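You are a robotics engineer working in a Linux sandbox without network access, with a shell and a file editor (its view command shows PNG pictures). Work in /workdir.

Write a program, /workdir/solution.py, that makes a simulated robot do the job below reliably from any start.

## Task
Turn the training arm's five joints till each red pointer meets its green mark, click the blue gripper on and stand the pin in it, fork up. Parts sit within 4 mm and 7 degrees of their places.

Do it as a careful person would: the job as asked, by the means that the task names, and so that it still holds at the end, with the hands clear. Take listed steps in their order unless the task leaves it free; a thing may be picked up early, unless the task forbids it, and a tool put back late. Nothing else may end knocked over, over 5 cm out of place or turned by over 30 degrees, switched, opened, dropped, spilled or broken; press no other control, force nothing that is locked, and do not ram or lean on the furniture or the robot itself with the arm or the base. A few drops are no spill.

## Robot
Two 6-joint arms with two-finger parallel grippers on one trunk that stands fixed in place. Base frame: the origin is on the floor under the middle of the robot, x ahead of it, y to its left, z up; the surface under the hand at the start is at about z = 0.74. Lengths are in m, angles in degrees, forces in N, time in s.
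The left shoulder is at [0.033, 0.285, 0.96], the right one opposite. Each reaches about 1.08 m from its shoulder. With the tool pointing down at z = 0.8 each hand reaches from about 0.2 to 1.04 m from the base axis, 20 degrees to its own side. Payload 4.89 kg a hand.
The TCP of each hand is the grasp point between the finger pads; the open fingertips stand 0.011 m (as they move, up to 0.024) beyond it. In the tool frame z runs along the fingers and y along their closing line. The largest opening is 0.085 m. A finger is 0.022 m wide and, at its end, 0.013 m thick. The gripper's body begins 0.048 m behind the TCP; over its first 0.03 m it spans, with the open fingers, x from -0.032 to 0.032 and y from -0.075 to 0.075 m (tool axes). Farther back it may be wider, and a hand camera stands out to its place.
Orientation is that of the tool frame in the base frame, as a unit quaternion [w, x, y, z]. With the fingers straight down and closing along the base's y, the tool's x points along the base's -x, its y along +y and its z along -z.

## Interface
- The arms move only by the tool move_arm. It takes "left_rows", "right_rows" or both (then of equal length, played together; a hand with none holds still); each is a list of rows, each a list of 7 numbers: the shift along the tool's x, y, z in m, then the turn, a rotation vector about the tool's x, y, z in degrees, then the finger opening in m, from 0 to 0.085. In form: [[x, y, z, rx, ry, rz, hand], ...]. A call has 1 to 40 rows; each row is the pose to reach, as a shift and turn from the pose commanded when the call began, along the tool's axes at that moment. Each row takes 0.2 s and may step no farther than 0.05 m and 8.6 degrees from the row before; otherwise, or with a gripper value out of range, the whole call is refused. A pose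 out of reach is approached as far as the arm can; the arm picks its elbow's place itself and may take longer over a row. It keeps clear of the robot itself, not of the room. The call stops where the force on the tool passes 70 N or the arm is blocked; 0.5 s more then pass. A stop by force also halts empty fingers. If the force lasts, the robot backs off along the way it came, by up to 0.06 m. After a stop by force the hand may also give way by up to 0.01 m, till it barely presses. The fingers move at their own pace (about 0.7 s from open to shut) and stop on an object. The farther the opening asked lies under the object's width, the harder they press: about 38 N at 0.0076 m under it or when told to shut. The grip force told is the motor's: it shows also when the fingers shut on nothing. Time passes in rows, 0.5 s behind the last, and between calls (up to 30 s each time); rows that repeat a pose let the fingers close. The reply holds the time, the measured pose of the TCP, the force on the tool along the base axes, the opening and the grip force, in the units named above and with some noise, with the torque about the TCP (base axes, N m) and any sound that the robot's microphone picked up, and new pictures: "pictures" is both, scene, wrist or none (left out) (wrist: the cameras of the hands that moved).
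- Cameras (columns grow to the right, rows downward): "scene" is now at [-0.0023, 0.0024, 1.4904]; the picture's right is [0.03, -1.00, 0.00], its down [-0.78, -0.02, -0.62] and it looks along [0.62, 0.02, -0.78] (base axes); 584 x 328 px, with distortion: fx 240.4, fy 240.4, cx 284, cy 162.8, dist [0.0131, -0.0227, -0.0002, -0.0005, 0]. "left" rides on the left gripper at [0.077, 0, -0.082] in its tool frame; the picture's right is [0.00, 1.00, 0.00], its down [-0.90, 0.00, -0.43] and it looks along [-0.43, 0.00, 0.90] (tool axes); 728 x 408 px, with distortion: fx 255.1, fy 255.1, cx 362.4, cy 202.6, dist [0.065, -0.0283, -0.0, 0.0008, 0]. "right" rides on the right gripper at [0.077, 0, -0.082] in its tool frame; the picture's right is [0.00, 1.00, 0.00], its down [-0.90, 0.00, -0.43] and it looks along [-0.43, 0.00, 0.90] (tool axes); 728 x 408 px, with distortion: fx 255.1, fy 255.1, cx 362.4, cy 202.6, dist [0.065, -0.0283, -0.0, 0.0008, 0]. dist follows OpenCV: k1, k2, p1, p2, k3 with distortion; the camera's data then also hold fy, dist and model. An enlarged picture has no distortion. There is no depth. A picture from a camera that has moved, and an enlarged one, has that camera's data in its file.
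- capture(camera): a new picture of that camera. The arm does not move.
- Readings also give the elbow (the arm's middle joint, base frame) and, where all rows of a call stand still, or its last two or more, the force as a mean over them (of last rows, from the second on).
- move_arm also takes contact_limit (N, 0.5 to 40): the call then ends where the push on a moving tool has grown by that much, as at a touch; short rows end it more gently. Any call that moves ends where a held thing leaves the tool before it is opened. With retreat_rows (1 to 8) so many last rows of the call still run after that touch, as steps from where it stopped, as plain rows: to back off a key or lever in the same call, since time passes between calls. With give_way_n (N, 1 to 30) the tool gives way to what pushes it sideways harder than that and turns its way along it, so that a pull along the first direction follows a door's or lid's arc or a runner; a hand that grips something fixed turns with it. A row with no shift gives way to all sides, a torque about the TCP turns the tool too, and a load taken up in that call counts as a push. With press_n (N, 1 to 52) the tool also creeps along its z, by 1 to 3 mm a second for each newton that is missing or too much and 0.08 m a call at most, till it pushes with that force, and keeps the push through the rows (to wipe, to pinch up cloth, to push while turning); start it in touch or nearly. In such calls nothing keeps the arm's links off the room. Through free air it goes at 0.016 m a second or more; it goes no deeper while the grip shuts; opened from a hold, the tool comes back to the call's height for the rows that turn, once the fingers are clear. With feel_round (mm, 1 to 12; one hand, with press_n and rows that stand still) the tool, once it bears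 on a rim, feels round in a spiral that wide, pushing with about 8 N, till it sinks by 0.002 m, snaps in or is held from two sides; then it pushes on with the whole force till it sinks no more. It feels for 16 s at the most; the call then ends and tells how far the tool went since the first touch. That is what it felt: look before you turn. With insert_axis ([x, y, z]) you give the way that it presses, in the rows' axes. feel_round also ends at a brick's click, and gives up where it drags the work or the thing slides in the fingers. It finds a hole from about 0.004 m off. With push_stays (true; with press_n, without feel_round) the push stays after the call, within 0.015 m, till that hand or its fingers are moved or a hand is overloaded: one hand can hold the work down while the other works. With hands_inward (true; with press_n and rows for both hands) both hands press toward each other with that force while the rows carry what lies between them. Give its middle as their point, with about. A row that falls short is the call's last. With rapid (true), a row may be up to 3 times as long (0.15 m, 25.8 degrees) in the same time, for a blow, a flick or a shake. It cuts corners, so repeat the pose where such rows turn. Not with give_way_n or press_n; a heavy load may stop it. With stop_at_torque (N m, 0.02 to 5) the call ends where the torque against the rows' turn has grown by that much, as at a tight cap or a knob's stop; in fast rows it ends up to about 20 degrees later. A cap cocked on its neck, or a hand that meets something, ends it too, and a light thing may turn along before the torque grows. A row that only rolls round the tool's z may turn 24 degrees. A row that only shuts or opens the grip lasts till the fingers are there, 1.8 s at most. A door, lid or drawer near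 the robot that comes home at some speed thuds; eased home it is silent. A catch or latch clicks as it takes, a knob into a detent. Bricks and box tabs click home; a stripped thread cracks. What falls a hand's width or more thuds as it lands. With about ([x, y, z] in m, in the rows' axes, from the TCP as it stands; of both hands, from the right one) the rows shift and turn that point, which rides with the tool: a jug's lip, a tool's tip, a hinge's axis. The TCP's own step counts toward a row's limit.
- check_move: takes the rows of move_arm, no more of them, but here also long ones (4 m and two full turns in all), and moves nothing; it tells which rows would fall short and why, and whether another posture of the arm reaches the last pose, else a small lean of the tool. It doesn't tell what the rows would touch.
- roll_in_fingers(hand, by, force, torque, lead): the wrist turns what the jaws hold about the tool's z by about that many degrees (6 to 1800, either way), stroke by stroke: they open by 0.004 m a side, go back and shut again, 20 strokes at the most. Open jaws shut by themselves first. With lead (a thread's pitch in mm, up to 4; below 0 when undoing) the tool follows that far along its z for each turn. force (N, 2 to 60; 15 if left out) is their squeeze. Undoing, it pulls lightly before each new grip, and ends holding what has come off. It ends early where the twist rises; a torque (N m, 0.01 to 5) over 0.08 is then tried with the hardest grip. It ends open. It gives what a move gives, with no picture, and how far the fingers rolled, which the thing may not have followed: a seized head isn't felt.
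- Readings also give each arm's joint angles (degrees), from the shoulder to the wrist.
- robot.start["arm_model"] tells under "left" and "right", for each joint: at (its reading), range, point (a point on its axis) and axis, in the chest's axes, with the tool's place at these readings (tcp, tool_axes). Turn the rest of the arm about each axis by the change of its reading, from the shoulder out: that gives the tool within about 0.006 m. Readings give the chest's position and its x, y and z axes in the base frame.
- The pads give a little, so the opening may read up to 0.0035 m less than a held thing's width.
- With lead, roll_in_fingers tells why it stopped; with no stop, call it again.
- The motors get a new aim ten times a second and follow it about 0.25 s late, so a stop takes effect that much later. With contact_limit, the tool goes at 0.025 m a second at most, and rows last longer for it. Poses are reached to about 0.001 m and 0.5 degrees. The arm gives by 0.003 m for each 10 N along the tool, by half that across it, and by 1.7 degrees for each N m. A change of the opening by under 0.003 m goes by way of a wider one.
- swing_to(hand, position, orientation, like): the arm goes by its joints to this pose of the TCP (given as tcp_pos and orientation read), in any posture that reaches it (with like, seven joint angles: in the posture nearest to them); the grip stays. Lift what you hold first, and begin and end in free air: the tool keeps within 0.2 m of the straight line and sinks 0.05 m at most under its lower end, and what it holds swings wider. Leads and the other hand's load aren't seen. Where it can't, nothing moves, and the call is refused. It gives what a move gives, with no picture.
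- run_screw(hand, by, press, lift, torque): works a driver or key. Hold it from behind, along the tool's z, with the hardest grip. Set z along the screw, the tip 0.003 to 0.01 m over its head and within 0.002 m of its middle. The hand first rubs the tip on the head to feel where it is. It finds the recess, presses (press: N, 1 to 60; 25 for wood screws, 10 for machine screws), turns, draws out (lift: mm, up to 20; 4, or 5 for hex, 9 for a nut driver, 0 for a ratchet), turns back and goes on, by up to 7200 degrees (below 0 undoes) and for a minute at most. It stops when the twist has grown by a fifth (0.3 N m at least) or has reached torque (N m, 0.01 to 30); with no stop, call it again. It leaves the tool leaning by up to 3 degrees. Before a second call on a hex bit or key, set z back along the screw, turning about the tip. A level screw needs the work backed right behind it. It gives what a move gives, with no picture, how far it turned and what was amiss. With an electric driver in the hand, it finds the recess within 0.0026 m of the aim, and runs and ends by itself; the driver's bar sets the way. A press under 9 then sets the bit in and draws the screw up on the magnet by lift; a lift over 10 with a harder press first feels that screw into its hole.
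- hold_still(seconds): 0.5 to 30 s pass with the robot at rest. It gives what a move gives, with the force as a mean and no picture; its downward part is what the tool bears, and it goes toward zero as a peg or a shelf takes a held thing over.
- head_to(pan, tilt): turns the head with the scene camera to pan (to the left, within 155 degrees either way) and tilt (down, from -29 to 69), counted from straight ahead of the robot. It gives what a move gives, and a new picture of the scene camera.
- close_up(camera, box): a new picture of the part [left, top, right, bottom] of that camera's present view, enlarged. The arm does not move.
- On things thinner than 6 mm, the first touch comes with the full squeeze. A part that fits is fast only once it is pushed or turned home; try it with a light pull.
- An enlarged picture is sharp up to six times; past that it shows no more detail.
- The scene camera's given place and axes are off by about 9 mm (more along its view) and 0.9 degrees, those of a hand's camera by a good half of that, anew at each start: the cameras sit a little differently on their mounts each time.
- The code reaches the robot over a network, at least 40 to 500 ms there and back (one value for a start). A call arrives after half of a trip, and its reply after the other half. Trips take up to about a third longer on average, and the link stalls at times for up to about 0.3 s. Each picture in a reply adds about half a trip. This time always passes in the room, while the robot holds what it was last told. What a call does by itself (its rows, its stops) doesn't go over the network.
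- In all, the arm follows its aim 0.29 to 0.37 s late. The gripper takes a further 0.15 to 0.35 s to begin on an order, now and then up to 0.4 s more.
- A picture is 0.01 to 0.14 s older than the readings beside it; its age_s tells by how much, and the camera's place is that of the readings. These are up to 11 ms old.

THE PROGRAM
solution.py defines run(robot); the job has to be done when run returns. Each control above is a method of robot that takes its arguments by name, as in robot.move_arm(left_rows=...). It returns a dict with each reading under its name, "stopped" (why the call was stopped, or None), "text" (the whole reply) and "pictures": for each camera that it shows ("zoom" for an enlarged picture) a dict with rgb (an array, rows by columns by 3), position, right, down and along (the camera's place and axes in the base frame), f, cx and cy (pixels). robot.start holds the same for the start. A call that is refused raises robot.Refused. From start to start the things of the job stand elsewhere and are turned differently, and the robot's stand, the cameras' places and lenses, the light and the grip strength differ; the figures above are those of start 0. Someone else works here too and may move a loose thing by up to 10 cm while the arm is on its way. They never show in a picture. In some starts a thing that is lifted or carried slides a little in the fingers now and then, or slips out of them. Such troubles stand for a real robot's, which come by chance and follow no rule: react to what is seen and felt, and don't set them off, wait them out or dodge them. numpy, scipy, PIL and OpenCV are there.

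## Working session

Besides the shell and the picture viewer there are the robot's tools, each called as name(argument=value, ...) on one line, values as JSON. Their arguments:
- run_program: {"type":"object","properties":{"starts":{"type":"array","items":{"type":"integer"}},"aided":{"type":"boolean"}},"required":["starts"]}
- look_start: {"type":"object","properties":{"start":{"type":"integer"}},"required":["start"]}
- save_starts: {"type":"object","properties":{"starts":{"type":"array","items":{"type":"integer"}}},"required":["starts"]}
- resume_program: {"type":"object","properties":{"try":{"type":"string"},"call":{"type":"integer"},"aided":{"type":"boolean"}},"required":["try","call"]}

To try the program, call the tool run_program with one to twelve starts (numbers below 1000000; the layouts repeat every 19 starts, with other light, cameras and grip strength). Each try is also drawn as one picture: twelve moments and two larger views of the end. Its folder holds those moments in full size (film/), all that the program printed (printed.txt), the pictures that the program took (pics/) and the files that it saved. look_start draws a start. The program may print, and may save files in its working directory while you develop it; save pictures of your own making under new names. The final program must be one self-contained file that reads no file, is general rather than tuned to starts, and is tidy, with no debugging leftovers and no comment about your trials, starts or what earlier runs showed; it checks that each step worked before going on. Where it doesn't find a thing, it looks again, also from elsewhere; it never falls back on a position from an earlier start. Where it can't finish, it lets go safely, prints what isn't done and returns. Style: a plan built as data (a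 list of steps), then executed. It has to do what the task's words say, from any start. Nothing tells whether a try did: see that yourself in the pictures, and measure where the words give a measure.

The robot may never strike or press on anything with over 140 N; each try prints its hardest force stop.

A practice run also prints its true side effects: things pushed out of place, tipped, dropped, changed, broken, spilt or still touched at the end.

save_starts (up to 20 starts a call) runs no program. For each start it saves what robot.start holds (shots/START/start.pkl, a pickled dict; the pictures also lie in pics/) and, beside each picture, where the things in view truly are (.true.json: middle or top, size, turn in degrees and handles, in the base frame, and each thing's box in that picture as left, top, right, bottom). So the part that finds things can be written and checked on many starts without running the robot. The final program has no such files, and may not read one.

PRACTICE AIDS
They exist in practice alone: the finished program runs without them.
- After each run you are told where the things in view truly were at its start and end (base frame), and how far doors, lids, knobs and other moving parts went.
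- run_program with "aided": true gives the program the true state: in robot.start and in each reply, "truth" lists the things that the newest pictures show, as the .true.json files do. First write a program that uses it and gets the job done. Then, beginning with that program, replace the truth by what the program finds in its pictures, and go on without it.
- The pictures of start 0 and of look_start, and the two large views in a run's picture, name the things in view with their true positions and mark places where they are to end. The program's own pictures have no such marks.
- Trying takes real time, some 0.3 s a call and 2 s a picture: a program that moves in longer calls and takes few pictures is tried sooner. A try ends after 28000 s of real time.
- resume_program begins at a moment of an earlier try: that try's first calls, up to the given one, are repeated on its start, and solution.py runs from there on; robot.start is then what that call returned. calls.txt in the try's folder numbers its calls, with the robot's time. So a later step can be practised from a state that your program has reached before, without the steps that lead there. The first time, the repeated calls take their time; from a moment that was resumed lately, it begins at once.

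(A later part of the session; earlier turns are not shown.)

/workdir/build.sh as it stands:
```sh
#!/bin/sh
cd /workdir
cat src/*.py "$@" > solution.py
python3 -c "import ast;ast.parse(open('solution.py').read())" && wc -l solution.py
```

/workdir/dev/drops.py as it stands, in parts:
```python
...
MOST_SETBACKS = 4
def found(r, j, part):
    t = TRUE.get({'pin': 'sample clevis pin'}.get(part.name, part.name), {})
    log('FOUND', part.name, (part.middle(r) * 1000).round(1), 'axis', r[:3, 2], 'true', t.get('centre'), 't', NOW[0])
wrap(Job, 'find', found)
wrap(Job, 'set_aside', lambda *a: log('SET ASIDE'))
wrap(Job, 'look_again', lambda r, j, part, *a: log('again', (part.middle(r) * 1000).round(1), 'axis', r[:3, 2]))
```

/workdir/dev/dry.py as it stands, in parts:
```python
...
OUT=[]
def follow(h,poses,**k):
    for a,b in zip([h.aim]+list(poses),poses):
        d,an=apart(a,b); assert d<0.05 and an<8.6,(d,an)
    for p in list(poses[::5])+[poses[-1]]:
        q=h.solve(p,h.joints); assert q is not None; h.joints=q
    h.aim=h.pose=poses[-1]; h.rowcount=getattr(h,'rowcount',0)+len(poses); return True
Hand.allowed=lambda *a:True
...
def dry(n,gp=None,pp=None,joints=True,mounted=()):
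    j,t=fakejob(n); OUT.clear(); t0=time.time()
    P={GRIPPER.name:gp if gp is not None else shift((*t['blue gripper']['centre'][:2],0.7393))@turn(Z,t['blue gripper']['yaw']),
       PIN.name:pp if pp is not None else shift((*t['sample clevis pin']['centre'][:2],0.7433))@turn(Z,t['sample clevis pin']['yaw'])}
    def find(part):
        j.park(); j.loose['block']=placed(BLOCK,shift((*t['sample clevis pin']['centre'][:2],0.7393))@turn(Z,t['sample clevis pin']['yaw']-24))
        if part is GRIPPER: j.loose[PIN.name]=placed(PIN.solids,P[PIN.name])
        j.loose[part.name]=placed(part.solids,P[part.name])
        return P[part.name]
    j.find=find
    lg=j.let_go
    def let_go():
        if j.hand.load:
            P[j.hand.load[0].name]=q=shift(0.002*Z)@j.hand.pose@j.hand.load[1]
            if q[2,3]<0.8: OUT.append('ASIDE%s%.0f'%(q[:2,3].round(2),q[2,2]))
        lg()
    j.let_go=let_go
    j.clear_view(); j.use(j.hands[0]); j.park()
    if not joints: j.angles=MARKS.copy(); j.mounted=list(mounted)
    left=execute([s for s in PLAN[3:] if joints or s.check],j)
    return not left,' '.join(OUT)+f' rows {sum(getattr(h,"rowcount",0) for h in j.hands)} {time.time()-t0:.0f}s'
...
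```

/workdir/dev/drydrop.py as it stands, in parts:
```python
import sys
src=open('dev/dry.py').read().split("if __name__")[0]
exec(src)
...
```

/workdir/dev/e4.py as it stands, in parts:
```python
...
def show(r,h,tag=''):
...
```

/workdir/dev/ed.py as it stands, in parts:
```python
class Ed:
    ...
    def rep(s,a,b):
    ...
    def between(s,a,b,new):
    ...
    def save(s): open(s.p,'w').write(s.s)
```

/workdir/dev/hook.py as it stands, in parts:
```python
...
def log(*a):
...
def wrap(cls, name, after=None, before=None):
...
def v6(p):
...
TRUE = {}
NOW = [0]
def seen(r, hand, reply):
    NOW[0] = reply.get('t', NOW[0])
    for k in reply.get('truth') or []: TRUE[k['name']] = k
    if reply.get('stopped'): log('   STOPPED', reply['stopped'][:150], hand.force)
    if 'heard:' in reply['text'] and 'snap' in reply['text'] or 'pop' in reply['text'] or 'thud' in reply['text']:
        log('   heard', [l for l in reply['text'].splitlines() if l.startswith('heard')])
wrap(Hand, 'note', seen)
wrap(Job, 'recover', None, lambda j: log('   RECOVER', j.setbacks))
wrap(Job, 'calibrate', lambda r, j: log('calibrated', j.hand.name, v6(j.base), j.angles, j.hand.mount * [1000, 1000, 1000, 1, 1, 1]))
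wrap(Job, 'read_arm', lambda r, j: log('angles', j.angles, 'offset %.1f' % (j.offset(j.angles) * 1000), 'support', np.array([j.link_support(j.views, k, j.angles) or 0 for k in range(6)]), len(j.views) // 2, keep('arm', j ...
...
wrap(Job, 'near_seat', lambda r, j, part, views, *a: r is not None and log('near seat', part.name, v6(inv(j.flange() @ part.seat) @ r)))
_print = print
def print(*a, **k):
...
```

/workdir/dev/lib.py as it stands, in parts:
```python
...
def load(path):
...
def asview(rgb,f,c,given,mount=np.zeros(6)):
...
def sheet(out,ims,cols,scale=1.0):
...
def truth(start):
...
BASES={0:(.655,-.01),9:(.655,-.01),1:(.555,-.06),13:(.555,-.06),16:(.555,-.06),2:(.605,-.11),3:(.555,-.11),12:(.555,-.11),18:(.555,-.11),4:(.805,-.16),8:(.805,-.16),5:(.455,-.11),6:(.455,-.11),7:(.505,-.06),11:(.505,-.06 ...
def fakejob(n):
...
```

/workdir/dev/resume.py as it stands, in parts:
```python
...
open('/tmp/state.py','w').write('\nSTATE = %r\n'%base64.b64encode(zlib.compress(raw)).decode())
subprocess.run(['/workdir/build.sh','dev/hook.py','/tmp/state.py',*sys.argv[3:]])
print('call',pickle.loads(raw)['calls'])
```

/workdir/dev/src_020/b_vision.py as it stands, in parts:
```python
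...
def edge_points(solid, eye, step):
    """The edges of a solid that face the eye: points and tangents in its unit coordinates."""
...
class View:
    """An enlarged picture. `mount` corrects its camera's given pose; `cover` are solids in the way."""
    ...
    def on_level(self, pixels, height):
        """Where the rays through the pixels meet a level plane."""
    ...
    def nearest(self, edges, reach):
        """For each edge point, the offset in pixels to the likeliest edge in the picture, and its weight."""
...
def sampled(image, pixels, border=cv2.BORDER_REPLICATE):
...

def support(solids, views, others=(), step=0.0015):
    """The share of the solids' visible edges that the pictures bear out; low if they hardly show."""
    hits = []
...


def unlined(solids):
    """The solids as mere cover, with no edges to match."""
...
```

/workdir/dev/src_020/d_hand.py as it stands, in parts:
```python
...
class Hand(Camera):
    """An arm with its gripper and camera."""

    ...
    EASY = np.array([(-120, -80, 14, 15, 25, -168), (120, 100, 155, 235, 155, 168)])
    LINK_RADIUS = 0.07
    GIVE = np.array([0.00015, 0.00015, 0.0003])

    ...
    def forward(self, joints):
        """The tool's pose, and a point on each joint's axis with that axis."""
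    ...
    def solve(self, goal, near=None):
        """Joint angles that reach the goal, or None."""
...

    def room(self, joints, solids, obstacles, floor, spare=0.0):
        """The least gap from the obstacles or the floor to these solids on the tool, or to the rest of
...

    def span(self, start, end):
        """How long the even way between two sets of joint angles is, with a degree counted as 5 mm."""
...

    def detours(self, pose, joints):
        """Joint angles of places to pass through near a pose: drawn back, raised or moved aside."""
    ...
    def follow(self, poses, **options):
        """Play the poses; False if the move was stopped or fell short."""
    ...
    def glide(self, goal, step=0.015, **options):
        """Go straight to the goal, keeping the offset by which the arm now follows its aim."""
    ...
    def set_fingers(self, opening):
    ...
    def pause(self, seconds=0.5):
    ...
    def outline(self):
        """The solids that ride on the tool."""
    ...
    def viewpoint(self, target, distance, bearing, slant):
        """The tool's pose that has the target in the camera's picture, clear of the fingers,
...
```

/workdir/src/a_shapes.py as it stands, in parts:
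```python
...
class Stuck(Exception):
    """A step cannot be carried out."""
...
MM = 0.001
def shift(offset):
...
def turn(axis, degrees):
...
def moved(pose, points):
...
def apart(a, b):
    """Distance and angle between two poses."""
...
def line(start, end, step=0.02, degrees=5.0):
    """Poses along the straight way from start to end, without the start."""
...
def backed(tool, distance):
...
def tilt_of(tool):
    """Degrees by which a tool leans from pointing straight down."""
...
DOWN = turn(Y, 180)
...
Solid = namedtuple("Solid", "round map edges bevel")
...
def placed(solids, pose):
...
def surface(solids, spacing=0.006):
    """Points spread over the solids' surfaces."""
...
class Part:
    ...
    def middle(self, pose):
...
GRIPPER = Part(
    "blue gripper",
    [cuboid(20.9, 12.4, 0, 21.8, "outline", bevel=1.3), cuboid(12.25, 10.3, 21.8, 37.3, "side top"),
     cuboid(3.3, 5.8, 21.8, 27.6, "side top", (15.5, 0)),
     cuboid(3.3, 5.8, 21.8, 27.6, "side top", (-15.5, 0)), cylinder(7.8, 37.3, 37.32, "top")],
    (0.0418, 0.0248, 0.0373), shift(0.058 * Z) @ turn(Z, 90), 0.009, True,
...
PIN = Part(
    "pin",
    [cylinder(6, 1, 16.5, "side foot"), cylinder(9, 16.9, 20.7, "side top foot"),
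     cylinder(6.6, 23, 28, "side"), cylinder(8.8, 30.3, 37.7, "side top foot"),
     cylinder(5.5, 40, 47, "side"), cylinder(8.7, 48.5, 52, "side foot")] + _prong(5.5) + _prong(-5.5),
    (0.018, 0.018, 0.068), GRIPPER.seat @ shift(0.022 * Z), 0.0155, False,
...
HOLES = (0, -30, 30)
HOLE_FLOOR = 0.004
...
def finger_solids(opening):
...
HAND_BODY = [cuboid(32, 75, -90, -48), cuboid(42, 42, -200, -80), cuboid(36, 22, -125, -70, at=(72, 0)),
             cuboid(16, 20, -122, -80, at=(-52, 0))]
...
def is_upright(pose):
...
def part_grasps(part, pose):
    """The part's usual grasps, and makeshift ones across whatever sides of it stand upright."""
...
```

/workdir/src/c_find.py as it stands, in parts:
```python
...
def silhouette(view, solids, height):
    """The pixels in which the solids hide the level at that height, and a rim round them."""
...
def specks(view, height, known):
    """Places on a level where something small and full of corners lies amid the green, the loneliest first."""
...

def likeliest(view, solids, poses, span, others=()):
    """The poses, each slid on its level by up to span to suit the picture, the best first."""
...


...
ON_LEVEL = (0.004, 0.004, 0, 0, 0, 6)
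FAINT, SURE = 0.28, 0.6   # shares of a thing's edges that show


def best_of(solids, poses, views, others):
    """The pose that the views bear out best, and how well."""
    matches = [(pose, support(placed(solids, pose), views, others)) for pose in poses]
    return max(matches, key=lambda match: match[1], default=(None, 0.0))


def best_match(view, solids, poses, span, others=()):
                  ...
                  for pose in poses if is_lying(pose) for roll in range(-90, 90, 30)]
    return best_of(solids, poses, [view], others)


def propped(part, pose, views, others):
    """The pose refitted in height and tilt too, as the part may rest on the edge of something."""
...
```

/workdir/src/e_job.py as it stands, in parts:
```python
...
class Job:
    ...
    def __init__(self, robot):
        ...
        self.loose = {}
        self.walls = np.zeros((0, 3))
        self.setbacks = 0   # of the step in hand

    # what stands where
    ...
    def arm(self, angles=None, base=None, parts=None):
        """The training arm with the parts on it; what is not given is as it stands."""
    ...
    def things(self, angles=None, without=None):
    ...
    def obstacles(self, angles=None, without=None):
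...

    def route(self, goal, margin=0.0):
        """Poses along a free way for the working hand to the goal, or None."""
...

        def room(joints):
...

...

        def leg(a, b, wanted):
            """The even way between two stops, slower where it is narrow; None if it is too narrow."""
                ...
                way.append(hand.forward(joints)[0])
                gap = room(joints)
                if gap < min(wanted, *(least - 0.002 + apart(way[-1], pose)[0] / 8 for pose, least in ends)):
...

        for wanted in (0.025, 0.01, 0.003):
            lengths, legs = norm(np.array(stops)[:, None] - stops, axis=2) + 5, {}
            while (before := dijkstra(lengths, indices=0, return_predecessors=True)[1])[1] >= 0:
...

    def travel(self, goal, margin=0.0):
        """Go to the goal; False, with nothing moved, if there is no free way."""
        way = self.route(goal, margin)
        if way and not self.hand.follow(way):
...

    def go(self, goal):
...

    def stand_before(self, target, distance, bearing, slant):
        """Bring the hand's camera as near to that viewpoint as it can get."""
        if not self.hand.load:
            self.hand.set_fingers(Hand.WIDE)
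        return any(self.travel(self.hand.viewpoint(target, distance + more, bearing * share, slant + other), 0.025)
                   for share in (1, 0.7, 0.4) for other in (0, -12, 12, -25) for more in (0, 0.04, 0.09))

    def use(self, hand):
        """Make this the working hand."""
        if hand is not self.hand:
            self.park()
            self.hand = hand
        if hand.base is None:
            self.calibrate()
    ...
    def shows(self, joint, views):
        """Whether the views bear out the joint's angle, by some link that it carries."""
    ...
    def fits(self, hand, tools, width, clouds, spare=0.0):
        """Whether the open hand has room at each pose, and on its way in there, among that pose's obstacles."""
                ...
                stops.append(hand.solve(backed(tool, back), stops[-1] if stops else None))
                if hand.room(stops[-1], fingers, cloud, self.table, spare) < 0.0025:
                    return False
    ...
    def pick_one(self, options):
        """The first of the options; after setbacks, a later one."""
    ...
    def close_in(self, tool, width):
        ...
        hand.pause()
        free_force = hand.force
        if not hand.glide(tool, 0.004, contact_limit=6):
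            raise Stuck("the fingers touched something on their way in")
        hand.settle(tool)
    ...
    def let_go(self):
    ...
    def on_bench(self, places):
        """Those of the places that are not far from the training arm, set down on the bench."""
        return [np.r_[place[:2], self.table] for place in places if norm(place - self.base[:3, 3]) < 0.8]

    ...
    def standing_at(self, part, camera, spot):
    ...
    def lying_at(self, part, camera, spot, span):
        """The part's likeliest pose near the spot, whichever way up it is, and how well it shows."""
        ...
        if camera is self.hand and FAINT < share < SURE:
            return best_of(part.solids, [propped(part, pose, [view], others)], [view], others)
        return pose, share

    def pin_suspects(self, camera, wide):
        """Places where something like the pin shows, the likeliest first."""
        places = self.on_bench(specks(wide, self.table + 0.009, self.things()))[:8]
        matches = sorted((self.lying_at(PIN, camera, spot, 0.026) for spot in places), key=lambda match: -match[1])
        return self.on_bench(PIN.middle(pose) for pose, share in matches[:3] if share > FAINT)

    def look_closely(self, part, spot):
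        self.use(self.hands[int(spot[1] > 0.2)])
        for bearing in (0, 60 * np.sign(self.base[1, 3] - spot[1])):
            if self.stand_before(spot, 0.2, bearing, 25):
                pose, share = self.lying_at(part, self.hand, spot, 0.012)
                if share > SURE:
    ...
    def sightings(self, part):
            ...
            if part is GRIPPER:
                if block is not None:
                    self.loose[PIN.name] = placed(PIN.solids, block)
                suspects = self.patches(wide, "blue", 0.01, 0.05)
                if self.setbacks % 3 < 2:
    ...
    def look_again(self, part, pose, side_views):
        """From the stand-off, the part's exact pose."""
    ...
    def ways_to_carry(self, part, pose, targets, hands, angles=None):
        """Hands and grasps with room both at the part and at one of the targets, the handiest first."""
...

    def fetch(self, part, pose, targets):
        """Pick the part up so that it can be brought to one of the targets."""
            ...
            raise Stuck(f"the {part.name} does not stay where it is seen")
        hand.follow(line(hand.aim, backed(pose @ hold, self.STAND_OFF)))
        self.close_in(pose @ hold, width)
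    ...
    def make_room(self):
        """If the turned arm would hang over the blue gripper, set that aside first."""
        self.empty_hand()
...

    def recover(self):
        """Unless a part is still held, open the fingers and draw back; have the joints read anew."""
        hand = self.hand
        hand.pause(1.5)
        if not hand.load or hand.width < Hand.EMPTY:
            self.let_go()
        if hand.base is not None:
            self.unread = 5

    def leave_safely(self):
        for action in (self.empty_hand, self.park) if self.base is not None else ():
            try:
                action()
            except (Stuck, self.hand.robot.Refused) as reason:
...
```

```bash
cd /workdir; cat > dev/st.py <<'EOF'
"""load a saved state offline: j = state('022_start18', 34)"""
exec(open('/workdir/dev/lib.py').read())
PARTS = {p.name: p for p in (GRIPPER, PIN)}
def unplain(v):
    if isinstance(v, tuple) and len(v) == 2 and isinstance(v[0], str) and v[0][0] == '#': return PARTS[v[1]] if v[0] == '#part' else Solid(*v[1])
    if isinstance(v, (list, tuple)): return type(v)(unplain(x) for x in v)
    if isinstance(v, dict): return {k: unplain(x) for k, x in v.items()}
    return v
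def state(run,n):
    s=pickle.load(open(f'/workdir/runs/{run}/state_{n}.pkl','rb'))
    def make(cls,d):
        o=cls.__new__(cls); o.__dict__.update(unplain(d)); o.robot=None; return o
    j=make(Job,s['job']); j.head=make(Head,s['head']); j.hands=[make(Hand,h) for h in s['hands']]; j.hand=j.hands[s['hand']]
    return j
Hand.allowed=lambda *a:True
EOF
cat > /tmp/t.py <<'EOF'
exec(open('/workdir/dev/st.py').read())
def corner_gap(h,q,cloud):
    tool,P,A=h.forward(q); c=P[4]+((P[5]-P[4])@A[4])*A[4]
    a=c-0.02*tool[:3,2]; b=P[5]
    s=np.clip((cloud-a)@(b-a)/((b-a)@(b-a)),0,1); d1=norm(cloud-a-s[:,None]*(b-a),axis=1).min()-0.04
    a=P[4]; b=c
    s=np.clip((cloud-a)@(b-a)/((b-a)@(b-a)),0,1); d2=norm(cloud-a-s[:,None]*(b-a),axis=1).min()-0.04
    return np.array([d1,d2])*1000
for run,n in(('022_start18',34),('022_start14',34)):
    j=state(run,n); h=j.hand; cloud=surface(j.arm())
    print(run,h.name,h.pose[:3,3],tilt_of(h.pose),h.joints,h.width)
    for d in (0,0.02,0.04,0.06,0.08):
        q=h.solve(h.pose@shift(d*Z),h.joints); print(d,corner_gap(h,q,cloud),h.room(q,finger_solids(h.width),cloud,0.74))
    h.width=0.085
    w=j.route(h.viewpoint(j.middle(),0.24,0,45),0.025)
    if w:
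        q=h.joints
        for p in w[:40:3]:
            q=h.solve(p,q); print(p[:3,3],corner_gap(h,q,cloud),'%.3f'%h.room(q,finger_solids(h.width),cloud,0.74))
EOF
python3 /tmp/t.py
```

```text
022_start18 right [ 0.332 -0.135  0.812] 31.56494519640487 [  6.7  10.  157.5 180.7  61.  101.3] 0.0501
0 [103.784 146.486] -1.0
0.02 [100.736 134.534] -1.0
0.04 [ 99.386 124.032] -1.0
0.06 [ 95.333 115.219] -0.00781337525638659
0.08 [ 86.764 108.501] -0.024854540474921194
022_start14 right [0.568 0.119 0.849] 44.75921512115471 [ 43.3  80.7   1.1  41.7 111.9 -23.6] 0.0503Traceback (most recent call last):
  File "/tmp/t.py", line 13, in <module>
    q=h.solve(h.pose@shift(d*Z),h.joints); print(d,corner_gap(h,q,cloud),h.room(q,finger_solids(h.width),cloud,0.74))
                                                   ~~~~~~~~~~^^^^^^^^^^^
  File "/tmp/t.py", line 3, in corner_gap
    tool,P,A=h.forward(q); c=P[4]+((P[5]-P[4])@A[4])*A[4]
             ~~~~~~~~~^^^
  File "<string>", line 716, in forward
TypeError: unsupported operand type(s) for -: 'NoneType' and 'float'
```

```bash
cd /workdir; cat > /tmp/t.py <<'EOF'
exec(open('/workdir/dev/lib.py').read())
for s in (14,16,18):
    L=[]
    for f in sorted(glob.glob(f'runs/022_start{s}/pics/*_zoom.json'),key=lambda f:int(f.split('/')[-1].split('_')[0])):
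        p=json.load(open(f))
        if p['position'][2]>1.4 and p['f']<420: L.append((f.split('/')[-1][:-10],np.round(p['along'],4).tolist(),round(p['f'],1),p['cx']))
    print(s,len(L)); 
    for l in L[:14]: print('  ',l)
EOF
python3 /tmp/t.py
```

```text
14 11
   ('005', [0.6417, 0.0, -0.767], 378.5, 277.9)
   ('038', [0.6416, 0.0, -0.767], 378.5, 274.8)
   ('040', [0.6417, 0.0, -0.767], 378.5, 274.8)
   ('309', [0.6417, 0.0, -0.767], 378.5, 274.8)
   ('357', [0.6416, 0.0, -0.767], 378.5, 274.8)
   ('392', [0.6417, 0.0, -0.767], 378.5, 274.8)
   ('501', [0.6417, 0.0, -0.767], 378.5, 274.8)
   ('536', [0.6417, 0.0, -0.767], 378.5, 274.8)
   ('551', [0.4934, 0.0868, -0.8655], 317.8, 241.7)
   ('566', [0.6409, 0.2994, -0.7068], 310.9, 375.8)
   ('644', [0.6428, 0.0007, -0.7661], 380.3, 274.7)
16 21
   ('005', [0.643, 0.0008, -0.7659], 377.7, 277.9)
   ('038', [0.643, 0.0008, -0.7659], 376.2, 282.3)
   ('040', [0.643, 0.0008, -0.7659], 376.2, 282.3)
   ('235', [0.643, 0.0008, -0.7659], 376.2, 282.3)
   ('271', [0.643, 0.0008, -0.7659], 376.2, 282.3)
   ('327', [0.643, 0.0008, -0.7659], 376.2, 282.3)
   ('556', [0.643, 0.0008, -0.7659], 376.2, 282.3)
   ('593', [0.643, 0.0008, -0.7659], 376.2, 282.3)
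   ('619', [0.4926, 0.0866, -0.8659], 315.9, 247.5)
   ('1322', [0.6428, -0.0002, -0.7661], 374.5, 282.4)
   ('1347', [0.4926, 0.0866, -0.8659], 315.9, 247.5)
   ('1997', [0.6422, 0.0003, -0.7665], 374.5, 282.4)
   ('2067', [0.6422, 0.0003, -0.7665], 374.5, 282.4)
   ('2081', [0.4936, 0.0862, -0.8654], 317.1, 247.3)
18 24
   ('005', [0.6438, 0.0007, -0.7652], 378.8, 277.6)
   ('038', [0.6438, 0.0007, -0.7652], 384.0, 279.0)
   ('040', [0.6438, 0.0007, -0.7652], 384.0, 279.0)
   ('231', [0.6438, 0.0007, -0.7652], 384.0, 279.0)
   ('278', [0.6438, 0.0007, -0.7652], 384.0, 279.0)
   ('293', [0.4921, 0.0869, -0.8662], 323.4, 245.2)
   ('308', [0.6407, 0.2992, -0.7071], 320.6, 354.6)
   ('418', [0.6431, -0.0011, -0.7658], 383.9, 279.7)
   ('455', [0.6431, -0.0011, -0.7658], 383.9, 279.7)
   ('737', [0.6431, -0.0011, -0.7658], 383.9, 279.7)
   ('775', [0.6431, -0.0011, -0.7658], 383.9, 279.7)
   ('800', [0.4918, 0.0871, -0.8663], 323.4, 245.2)
   ('830', [0.6404, 0.2995, -0.7073], 320.6, 354.6)
   ('961', [0.6423, 0.0, -0.7664], 383.9, 279.0)
```

```bash
cd /workdir; cat > /tmp/t.py <<'EOF'
exec(open('/workdir/dev/lib.py').read())
def changes(before, now, height):
    rows, columns = now.rgb.shape[:2]
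    pixels = np.stack(np.meshgrid(np.arange(columns), np.arange(rows)), -1)
    then = sampled(before.soft, before.pixels(now.on_level(pixels, height)))
    then *= np.median(now.soft / (then+1), (0, 1))
    near = np.ones((2, 2))
    near = cv2.getStructuringElement(cv2.MORPH_CROSS,(3,3))
    gap = np.maximum(now.soft - cv2.dilate(then, near), cv2.erode(then, near) - now.soft).max(2)
    return np.maximum(gap,0)
ims=[]
for s,a,b in ((14,'501','536'),(14,'501','644'),(16,'556','593'),(16,'556','1997'),(18,'737','775'),(18,'737','961'),(18,'231','278'),(16,'235','271')):
    A,B=(View(load(f'runs/022_start{s}/pics/{k}_zoom.png'),np.zeros(6)) for k in (a,b))
    g=changes(A,B,0.75); gb=cv2.GaussianBlur(g,(0,0),3)
    r,c=np.nonzero((gb==cv2.dilate(gb,np.ones((21,21))))&(gb>1))
    o=np.argsort(-gb[r,c])[:5]
    print(s,b,[(B.on_level([c[k],r[k]],0.75)[:2].round(2).tolist(),round(float(gb[r[k],c[k]]),1)) for k in o])
    ims+=[B.rgb[...,::-1].copy(),cv2.cvtColor(np.clip(g*10,0,255).astype(np.uint8),cv2.COLOR_GRAY2BGR)]
sheet('/tmp/m.png',ims[:12],4,0.68)
EOF
python3 /tmp/t.py
```

```text
14 536 [([0.56, 0.07], 46.9), ([0.35, -0.55], 21.7), ([0.65, 0.19], 14.6), ([0.27, -0.48], 11.5), ([0.2, -0.47], 8.4)]
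14 644 [([0.35, -0.55], 36.5), ([0.38, 0.04], 34.2), ([0.65, 0.19], 15.2), ([0.23, -0.55], 15.0), ([0.24, -0.59], 13.9)]
16 593 [([0.52, 0.08], 31.3), ([0.58, 0.22], 25.5), ([0.21, -0.46], 7.0), ([0.36, -0.58], 5.3), ([0.26, -0.48], 5.2)]
16 1997 [([0.44, 0.15], 39.7), ([0.58, 0.22], 26.6), ([0.38, 0.61], 21.4), ([0.19, 0.45], 19.2), ([0.32, 0.54], 17.2)]
18 775 [([0.33, -0.02], 31.4), ([0.52, 0.16], 27.8), ([0.23, -0.45], 7.5), ([0.27, -0.59], 4.7), ([0.49, -0.7], 4.2)]
18 961 [([0.34, -0.1], 42.5), ([0.52, 0.16], 30.3), ([0.2, 0.42], 14.1), ([0.59, -0.08], 5.8), ([0.23, -0.45], 5.4)]
18 278 [([0.5, -0.21], 66.2), ([0.61, -0.29], 37.3), ([0.57, -0.27], 36.8), ([0.2, -0.44], 36.2), ([0.26, -0.44], 28.1)]
16 271 [([0.39, 0.04], 86.1), ([0.35, -0.12], 58.1), ([0.52, -0.06], 1.9), ([1.36, 0.39], 1.7), ([0.56, -0.71], 1.7)]
```

View /tmp/m.png

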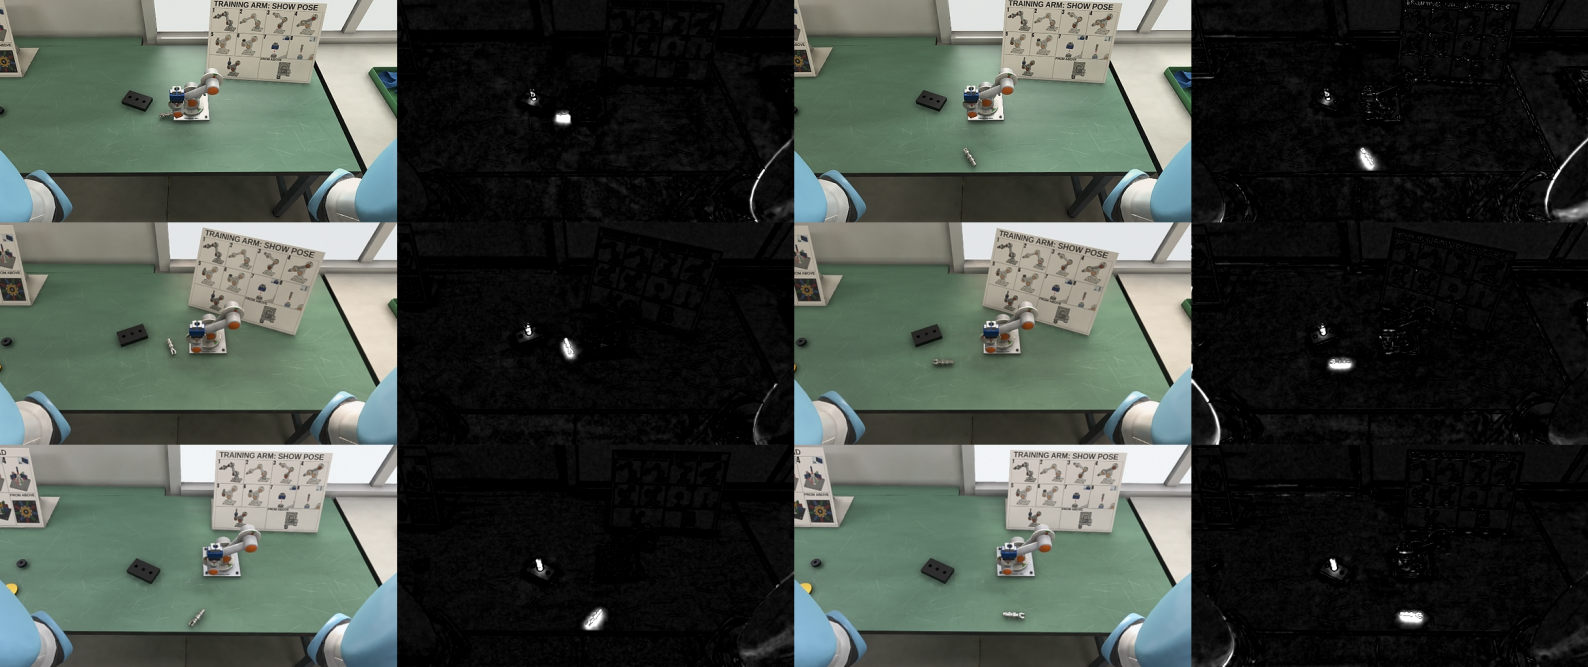

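```bash
cd /workdir; cp -r src dev/src_022; cat > /tmp/e.py <<'EOF'
exec(open('/workdir/dev/ed.py').read())
e=Ed('src/d_hand.py')
e.between('    def room(self, joints','    def span(self','''    def is_easy(self, joints):
        return joints is not None and (joints > self.EASY[0]).all() and (joints < self.EASY[1]).all()

    def room(self, joints, solids, obstacles, floor, spare=0.0):
        """The least gap from the obstacles or the floor to these solids on the tool, or to the rest of
        the hand and arm grown by spare."""
        tool, points, axes = self.forward(joints)
        local = moved(inv(tool), obstacles)
        local = np.vstack([local[(np.abs(local + 0.08 * Z) < 0.17).all(1)], (1, 1, 1)])
        gaps = []
        for index, solid in enumerate(HAND_BODY + solids):
            half, upward = norm(solid.map[:3, :3], axis=0), (tool @ solid.map)[2]
            offsets = np.abs((local - solid.map[:3, 3]) @ (solid.map[:3, :3] / half)) - half
            gap = min(np.sqrt((np.maximum(offsets, 0) ** 2).sum(1).min()), upward[3] - np.abs(upward[:3]).sum() - floor)
            gaps.append(gap - spare * (index < len(HAND_BODY)))
        corner = points[4] + (points[5] - points[4]) @ axes[4] * axes[4]
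        bends = [*points[2:5], corner, corner + 0.04 * tool[:3, 2]]
        for a, b in zip(bends, bends[1:]):
            a = a + 0.02 * (a - b) / norm(a - b)
            share = np.clip((obstacles - a) @ (b - a) / ((b - a) @ (b - a)), 0, 1)
            gap = min(norm(obstacles - a - share[:, None] * (b - a), axis=1).min(), a[2] - floor, b[2] - floor)
            gaps.append(gap - self.LINK_RADIUS - spare)
        return min(*gaps, 0.04)

    def has_room(self, joints, least, *among):
        return self.is_easy(joints) and self.room(joints, *among) > least

''')
e.rep('LINK_RADIUS = 0.07','LINK_RADIUS = 0.06')
e=Ed('src/e_job.py')
e.between('    def route(self, goal','        def leg(a, b','''    def route(self, goal):
        """Poses along a free way for the working hand to the goal, or None. A load is kept low."""
        hand = self.hand
        among = hand.outline(), self.obstacles(), self.table
        start, end = hand.solve(hand.aim, hand.joints), hand.solve(goal)
        start = hand.joints if start is None else start
        if not hand.has_room(end, 0, *among):
            return None
        ends = [(hand.aim, hand.room(start, *among)), (goal, hand.room(end, *among))]
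        vias = hand.detours(hand.aim, start) + hand.detours(goal, end)
        stops = np.array([start, end] + [via for via in vias if hand.has_room(via, 0, *among)])
        heights = np.array([hand.forward(stop)[0][2, 3] for stop in stops])
        tolls = 5 + 1000 * bool(hand.load) * np.maximum(heights - heights[:2].max(), 0)

''')
e.rep('gap = room(joints)','gap = hand.room(joints, *among)')
e.rep('''        for wanted in (0.025, 0.01, 0.003):
            lengths, legs = norm(np.array(stops)[:, None] - stops, axis=2) + 5, {}''','''        for wanted in (0.015, 0.008, 0.003) if hand.load else (0.025, 0.01, 0.003):
            lengths, legs = norm(stops[:, None] - stops, axis=2) + tolls, {}''')
e.rep('''    def travel(self, goal, margin=0.0):''','''    def travel(self, goal):''')
e.rep('''self.route(goal, margin)''','''self.route(goal)''')
e.between('    def stand_before(','    def use(self','''    def stand_before(self, target, distance, bearing, slant):
        """Bring the hand's camera as near to that viewpoint as it can get, and open an empty hand wide."""
        hand = self.hand
        among = hand.outline() + finger_solids(Hand.WIDE), self.obstacles(), self.table
        for share, other, more in product((1, 0.7, 0.4), (0, -12, 12, -25), (0, 0.04, 0.09)):
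            goal = hand.viewpoint(target, distance + more, bearing * share, slant + other)
            if hand.has_room(hand.solve(goal), 0.025, *among) and self.travel(goal):
                if not hand.load:
                    hand.set_fingers(Hand.WIDE)
                return True
        return False

''')
e.rep('''                if hand.room(stops[-1], fingers, cloud, self.table, spare) < 0.0025:''','''                if not hand.has_room(stops[-1], 0.0025, fingers, cloud, self.table, spare):''')
e.rep('''        free_force = hand.force
        if not hand.glide(tool, 0.004, contact_limit=6):
            raise''','''        free_force, stand_off = hand.force, hand.aim
        if not hand.glide(tool, 0.004, contact_limit=6):
            hand.follow(line(hand.aim, stand_off, 0.008))
            raise''')
e.between('    def recover(self):','    def leave_safely','''    def recover(self):
        """Let go of whatever is gripped but not carried, and have the joints read anew."""
        hand = self.hand
        hand.pause(1.5)
        if hand.load and hand.width < Hand.EMPTY:
            hand.load = None
            hand.set_fingers(self.PLAY)
        if not hand.load and not hand.opening:
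            self.let_go()
        if hand.base is not None:
            self.unread = 5

''')
# fetch
e.between('    def fetch(self','        hand.follow(line(hand.aim, backed(pose @ hold, self.STAND_OFF)))','''    def regrasp(self, part, pose, tool, width):
        """The hold on the part that hardly differs from the planned tool pose, if there is one with room."""
        holds = [grasp.tool for grasp in part_grasps(part, pose)]
        hold = min(holds, key=lambda hold: np.dot(apart(tool, pose @ hold), (2000, 1)))
        near = np.less(apart(tool, pose @ hold), (0.004, 8)).all()
        return hold if near and self.fits(self.hand, [pose @ hold], width, [self.obstacles()]) else None

    def fetch(self, part, pose, targets):
        """Pick the part up so that it can be brought to one of the targets."""
        side_views, choice = [], None
        self.loose[part.name] = placed(part.solids, pose)
        for _ in range(4):
            choice = (choice and self.pick_one(self.ways_to_carry(part, pose, targets, [self.hand]))
                      or self.pick_one(self.ways_to_carry(part, pose, targets, self.hands)))
            if not choice:
                raise Stuck(f"there is no room to grip the {part.name}")
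            hand, hold, width = choice
            side_views = side_views if hand is self.hand else []
            self.use(hand)
            if not side_views and (tilt_of(pose @ hold) > 20 or not is_upright(pose)):
                side_views = self.side_views(part, pose)
            hand.set_fingers(width + self.PLAY)
            self.go(backed(pose @ hold, self.STAND_OFF))
            tool, pose = pose @ hold, self.look_again(part, pose, side_views)
            self.loose[part.name] = placed(part.solids, pose)
            if (hold := self.regrasp(part, pose, tool, width)) is not None:
                break
        else:
            raise Stuck(f"the {part.name} does not stay where it is seen")
''')
# changes
e=Ed('src/c_find.py')
e.rep('def likeliest(','''def changes_since(before, now, height, known):
    """Places on a level where two pictures from one place differ, the clearest first."""
    pixels = np.stack(np.meshgrid(*map(np.arange, now.rgb.shape[1::-1])), -1)
    then = sampled(before.soft, before.pixels(now.on_level(pixels, height)))
    then *= np.median(now.soft / (then + 1), (0, 1))
    near = np.ones((3, 3))
    gap = np.maximum(now.soft - cv2.dilate(then, near), cv2.erode(then, near) - now.soft).max(2)
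    gap = cv2.GaussianBlur(np.clip(gap, 0, 30) * ~silhouette(now, known, height - 0.01), (0, 0), 4)
    rows, columns = np.nonzero((gap == cv2.dilate(gap, np.ones((25, 25)))) & (gap > 3))
    return now.on_level(np.c_[columns, rows][np.argsort(-gap[rows, columns])], height)


def likeliest(''')
EOF
python3 /tmp/e.py; cat dev/ed.py; sed -n '/def fetch/,/def check_load/p' src/e_job.py | tail -12
```

```text
class Ed:
    def __init__(s,p): s.p='/workdir/'+p; s.s=open(s.p).read()
    def rep(s,a,b):
        assert s.s.count(a)==1,(s.s.count(a),a); s.s=s.s.replace(a,b); s.save()
    def between(s,a,b,new):
        assert s.s.count(a)==1,(s.s.count(a),a); i=s.s.index(a); j=s.s.index(b,i+1); s.s=s.s[:i]+new+s.s[j:]; s.save()
    def save(s): open(s.p,'w').write(s.s)
            if (hold := self.regrasp(part, pose, tool, width)) is not None:
                break
        else:
            raise Stuck(f"the {part.name} does not stay where it is seen")
        hand.follow(line(hand.aim, backed(pose @ hold, self.STAND_OFF)))
        self.close_in(pose @ hold, width)
        hand.load, self.views = (part, inv(hold)), []
        del self.loose[part.name]
        hand.follow(line(hand.aim, shift(0.03 * Z) @ hand.aim, 0.003))
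        self.check_load()

    def check_load(self):
```

```bash
cd /workdir; cat > /tmp/e.py <<'EOF'
exec(open('/workdir/dev/ed.py').read())
e=Ed('src/e_job.py')
e.between('    def regrasp(','    def fetch(','')
e.between('            tool, pose = pose @ hold, self.look_again','        else:\n            raise Stuck(f"the {part.name} does not stay','''            planned, pose = pose, self.look_again(part, pose, side_views)
            self.loose[part.name] = placed(part.solids, pose)
            hold = min((grasp.tool for grasp in part_grasps(part, pose)),
                       key=lambda tool: np.dot(apart(hold, tool), (2000, 1)))
            near = np.less(apart(planned, pose), (0.004, 8)).all()
            if near and self.fits(hand, [pose @ hold], width, [self.obstacles()]):
                break
''')
e.between('    def pin_suspects(','    def look_closely(','''    def pin_suspects(self, camera, wide):
        """Places where the bench has changed, then those where something like the pin shows."""
        if self.before and apart(self.before[0].pose, wide.pose)[1] < 2:
            yield from self.on_bench(changes_since(self.before[0], wide, self.table + 0.009, self.before[1]))[:2]
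        places = self.on_bench(specks(wide, self.table + 0.009, self.things()))[:8]
        matches = sorted((self.lying_at(PIN, camera, spot, 0.026) for spot in places), key=lambda match: -match[1])
        yield from self.on_bench(PIN.middle(pose) for pose, share in matches[:3] if share > FAINT)

''')
e.rep('pose, share = self.lying_at(part, self.hand, spot, 0.012)','pose, share = self.lying_at(part, self.hand, spot, 0.02)')
e.rep('''                if block is not None:
                    yield from (self.standing_at(part, camera, moved(block, (x * MM, 0, HOLE_FLOOR))) for x in HOLES)
''','''                for x in HOLES if block is not None else ():
                    pose = self.standing_at(part, camera, moved(block, (x * MM, 0, HOLE_FLOOR)))
                    if pose is not None and not self.before:
                        self.before = wide, placed(part.solids, pose)
                    yield pose
''')
e.rep('''        self.walls = np.zeros((0, 3))
''','''        self.walls = np.zeros((0, 3))
        self.before = None  # a wide view of the bench while the pin stood in its block, and that pin
''')
e.rep('''        return [np.r_[place[:2], self.table] for place in places if norm(place - self.base[:3, 3]) < 0.8]''',
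'''        x, y, z = self.base[:3, 3]
        return [np.r_[place[:2], z] for place in places if -0.3 < place[0] - x < 0.45 and -0.42 < place[1] - y < 0.7]''')
e=Ed('src/b_vision.py')
e.between('def support(','def unlined(','''def support(solids, views, others=(), least=0.0):
    """The share of the solids' visible edges that the pictures bear out; low if they hardly show.

    At the least, that share of all their edges counts as visible.
    """
    hits, count = [], 0
    for view in views:
        edges = view.edges(solids + unlined(others), 0.0015)
        count += least and sum(len(edge_points(solid, view.pose[:3, 3], 0.0015)[0]) for solid in solids)
        if len(edges.pixel):
            offset, weight = view.nearest(edges, 0.001)
            hits += list((weight > 0) & (np.abs(offset) < np.maximum(0.0005 * edges.scale, 0.8)))
    return sum(hits) / (max(len(hits), least * count) + 10)


''')
EOF
python3 /tmp/e.py; cat > /tmp/t.py <<'EOF'
exec(open('/workdir/dev/lib.py').read())
# visible fraction of a free part's edges (self-occlusion only)
for part in (PIN,GRIPPER):
    for rest in part.rests:
        out=[]
        for slant in (0,20,40,55):
            eye=shift((0.5,0,0.74))@turn(Z,30)@turn(Y,slant)@shift(0.25*Z)@DOWN
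            v=asview(np.zeros((408,728,3),np.uint8),1000,(364,204),eye)
            S=placed(part.solids,shift((0.5,0,0.74))@rest)
            out.append((len(v.edges(S,0.0015).pixel),sum(len(edge_points(s,eye[:3,3],0.0015)[0]) for s in S)))
        print(part.name,out)
# bench extents
for n in range(19):
    t=truth(n); b=BASES[n]
    print(n,b,{k[:12]:np.round(np.array(v['centre'][:2])-b,2).tolist() for k,v in t.items() if k in('blue gripper','sample clevis pin')})
EOF
python3 /tmp/t.py
```

```text
pin [(104, 187), (227, 308), (246, 308), (250, 304)]
pin [(285, 297), (269, 301), (262, 305), (246, 305)]
blue gripper [(200, 226), (239, 286), (224, 286), (224, 286)]
blue gripper [(126, 167), (178, 219), (174, 219), (169, 219)]
blue gripper [(98, 126), (225, 286), (224, 286), (225, 286)]
blue gripper [(80, 106), (120, 218), (149, 219), (168, 219)]
0 (0.655, -0.01) {'sample clevi': [-0.18, 0.23], 'blue gripper': [-0.07, -0.24]}
1 (0.555, -0.06) {'sample clevi': [-0.07, 0.31], 'blue gripper': [-0.07, 0.13]}
2 (0.605, -0.11) {'sample clevi': [0.04, 0.26], 'blue gripper': [-0.05, 0.12]}
3 (0.555, -0.11) {'sample clevi': [-0.06, 0.18], 'blue gripper': [-0.06, -0.15]}
4 (0.805, -0.16) {'sample clevi': [0.04, 0.26], 'blue gripper': [-0.09, -0.23]}
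5 (0.455, -0.11) {'sample clevi': [-0.15, 0.14], 'blue gripper': [-0.04, -0.13]}
6 (0.455, -0.11) {'sample clevi': [-0.03, 0.21], 'blue gripper': [-0.16, 0.04]}
7 (0.505, -0.06) {'sample clevi': [-0.16, 0.3], 'blue gripper': [-0.17, -0.11]}
8 (0.805, -0.16) {'sample clevi': [0.07, 0.29], 'blue gripper': [-0.1, -0.16]}
9 (0.655, -0.01) {'sample clevi': [0.05, 0.17], 'blue gripper': [-0.12, -0.19]}
10 (0.505, -0.11) {'sample clevi': [0.02, 0.18], 'blue gripper': [0.02, -0.16]}
11 (0.505, -0.06) {'sample clevi': [-0.03, 0.26], 'blue gripper': [-0.1, -0.21]}
12 (0.555, -0.11) {'sample clevi': [0.08, 0.15], 'blue gripper': [-0.03, -0.2]}
13 (0.555, -0.06) {'sample clevi': [-0.11, 0.28], 'blue gripper': [-0.1, -0.1]}
14 (0.605, -0.01) {'sample clevi': [0.03, 0.2], 'blue gripper': [-0.09, -0.13]}
15 (0.555, -0.16) {'sample clevi': [-0.09, 0.18], 'blue gripper': [-0.18, 0.01]}
16 (0.555, -0.06) {'sample clevi': [0.01, 0.27], 'blue gripper': [-0.18, -0.08]}
17 (0.505, -0.06) {'sample clevi': [0.07, 0.3], 'blue gripper': [-0.07, -0.22]}
18 (0.555, -0.11) {'sample clevi': [-0.05, 0.27], 'blue gripper': [-0.04, -0.12]}
```

```bash
cd /workdir; cat > /tmp/e.py <<'EOF'
exec(open('/workdir/dev/ed.py').read())
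e=Ed('src/c_find.py')
e.rep('''def best_of(solids, poses, views, others):''','''def best_of(solids, poses, views, others, least=0.0):''')
e.rep('support(placed(solids, pose), views, others))','support(placed(solids, pose), views, others, least))')
e.rep('''    return best_of(solids, poses, [view], others)''','''    return best_of(solids, poses, [view], others, IN_SIGHT)''')
e.rep('''FAINT, SURE = 0.28, 0.6   # shares of a thing's edges that show
''','''FAINT, SURE = 0.28, 0.6   # shares of a thing's edges that show
IN_SIGHT = 0.5            # the share of a loose thing's edges that should not be hidden
''')
e=Ed('src/e_job.py')
e.rep('[propped(part, pose, [view], others)], [view], others)','[propped(part, pose, [view], others)], [view], others, IN_SIGHT)')
e.rep('-0.3 < place[0] - x < 0.45 and -0.42 < place[1] - y < 0.7]','-0.32 < place[0] - x < 0.45 and -0.45 < place[1] - y < 0.7]')
e=Ed('dev/dry.py')
e.rep("    h.aim=h.pose=poses[-1];","""    if h.load and len(poses)>3:
        P=np.array([h.load[0].middle(p@h.load[1]) for p in poses])
        if P[:,2].max()>0.9 and np.ptp(P,axis=0).max()>0.08: OUT.append('[z%.2f x%.2f]'%(P[:,2].max()-0.74,P[:,0].min()-BASE[0][0]))
    h.aim=h.pose=poses[-1];""")
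e.rep("OUT=[]","OUT=[];BASE=[0]")
e.rep("j,t=fakejob(n); OUT.clear();","j,t=fakejob(n); BASE[0]=BASES[n]; OUT.clear();")
EOF
python3 /tmp/e.py; nproc; export OMP_NUM_THREADS=1; time (seq 0 18 | xargs -P 2 -n 1 python3 dev/dry.py 2>&1 | cut -c1-260)
```

```text
2
0 True r7/24 r30/24 r30/24 r30/34 r30/34 r0/21 r0/25 [z0.25 x-0.19] >0| r15/18 [z0.29 x-0.18] >15| rows 913 19s
1 True r7/24 r30/24 r30/24 r30/34 r30/34 r0/21 r15/42 [z0.25 x-0.12] >15| r0/18 [z0.29 x-0.12] >0| rows 903 21s
2 True r7/24 r30/24 r30/24 r30/34 r30/34 r0/21 r30/42 [z0.25 x-0.12] >30| r0/18 [z0.29 x-0.12] >0| rows 931 19s
3 True r7/24 r30/24 r30/24 r30/34 r30/34 r0/21 r15/42 [z0.25 x-0.19] >15| l0/18 [z0.29 x-0.12] >0| rows 918 23s
4 True r0/24 r30/24 r30/24 r30/34 r30/34 r0/21 r0/25 [z0.25 x-0.16] >0| NOVIEW(0.27, 20, 8) l0/18 [z0.29 x-0.12] >0| rows 969 24s
5 True r7/24 r30/24 r30/24 r30/34 r30/34 r0/21 r30/42 [z0.26 x-0.12] >30| l0/18 [z0.29 x-0.15] >0| rows 972 28s
7 True r7/24 r30/24 r30/24 r30/34 r30/34 r0/21 r15/25 [z0.24 x-0.18] >15| r0/18 [z0.29 x-0.15] >0| rows 902 17s
6 True r0/25 ASIDE[ 0.36 -0.31]1 r7/24 r30/24 r30/24 r30/34 r30/34 r0/21 r0/25 [z0.26 x-0.17] >0| r0/18 [z0.29 x-0.12] >0| rows 932 36s
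8 True r0/24 r30/24 r30/24 r30/34 r30/34 r0/21 r15/42 [z0.25 x-0.19] >15| NOVIEW(0.27, 20, 8) l0/18 [z0.29 x-0.12] >0| rows 926 18s
9 True r7/24 r30/24 r30/24 r30/34 r30/34 r0/21 r0/42 [z0.25 x-0.19] >0| r0/18 [z0.29 x-0.12] >0| rows 903 15s
10 True r7/24 r30/24 r30/24 r30/34 r30/34 r0/21 r0/25 [z0.25 x-0.12] >0| r0/18 [z0.29 x-0.12] >0| rows 868 18s
11 True r7/24 r30/24 r30/24 r30/34 r30/34 r0/21 r0/25 [z0.25 x-0.18] >0| r0/18 [z0.29 x-0.12] >0| rows 886 18s
12 True r7/24 r30/24 r30/24 r30/34 r30/34 r0/21 r0/25 [z0.29 x-0.12] >0| l0/18 [z0.29 x-0.12] >0| rows 940 22s
13 True r7/24 r30/24 r30/24 r30/34 r30/34 r0/21 r30/25 [z0.24 x-0.17] >30| r0/18 [z0.29 x-0.12] >0| rows 926 19s
14 True r7/24 r30/24 r30/24 r30/34 r30/34 r0/21 r15/42 [z0.25 x-0.16] >15| r0/18 [z0.29 x-0.12] >0| rows 916 17s
15 True r7/24 r30/24 r30/24 r30/34 r30/34 r0/21 l30/42 [z0.25 x-0.19] >30| l0/18 [z0.29 x-0.12] >0| rows 935 19s
16 True r7/24 r30/24 r30/24 r30/34 r30/34 r0/21 r15/42 [z0.24 x-0.18] >15| r0/18 [z0.29 x-0.12] >0| rows 875 15s
17 True r7/24 r30/24 r30/24 r30/34 r30/34 r0/21 r0/25 [z0.25 x-0.14] >0| r0/18 [z0.29 x-0.12] >0| rows 880 18s
18 True r7/24 r30/24 r30/24 r30/34 r30/34 r0/21 r30/42 [z0.33 x-0.12] >30| r0/18 [z0.29 x-0.12] >0| rows 886 19s
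real	3m24.945s
user	6m33.853s
sys	0m1.531s
```

```bash
cd /workdir; cat > /tmp/e.py <<'EOF'
exec(open('/workdir/dev/ed.py').read())
e=Ed('dev/hook.py')
e.rep("    if 'heard:' in reply['text'] and","    LAST[0] = reply['text']\n    if 'heard:' in reply['text'] and")
e.rep("NOW = [0]","NOW = [0]; LAST = ['']")
e.rep("wrap(Hand, 'note', seen)","wrap(Hand, 'note', seen)\nwrap(Hand, 'follow', lambda r, h, poses, **k: r or log('   SHORT', h.name, len(poses), v6(poses[-1]), v6(h.pose), h.joints, LAST[0][:400].replace('\\n', ' | ')))")
e.rep("_print = print","""def found(r, j, part):
    t = TRUE.get({'pin': 'sample clevis pin'}.get(part.name, part.name), {})
    log('FOUND', part.name, (part.middle(r) * 1000).round(1), 'axis', r[:3, 2], 'true', t.get('centre'), 't', NOW[0])
wrap(Job, 'find', found)
wrap(Job, 'set_aside', lambda *a: log('SET ASIDE'))
wrap(Job, 'look_again', lambda r, j, part, *a: log('again', (part.middle(r) * 1000).round(1), 'axis', r[:3, 2]))
wrap(None, 'changes_since', lambda r, *a: log('changes', r[:5, :2].round(2).tolist()))
_print = print""")
e=Ed('dev/drops.py')
e.s=e.s[:e.s.index('def found(')]; e.save()
EOF
python3 /tmp/e.py; ./build.sh dev/hook.py
```

```text
1804 solution.py
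```

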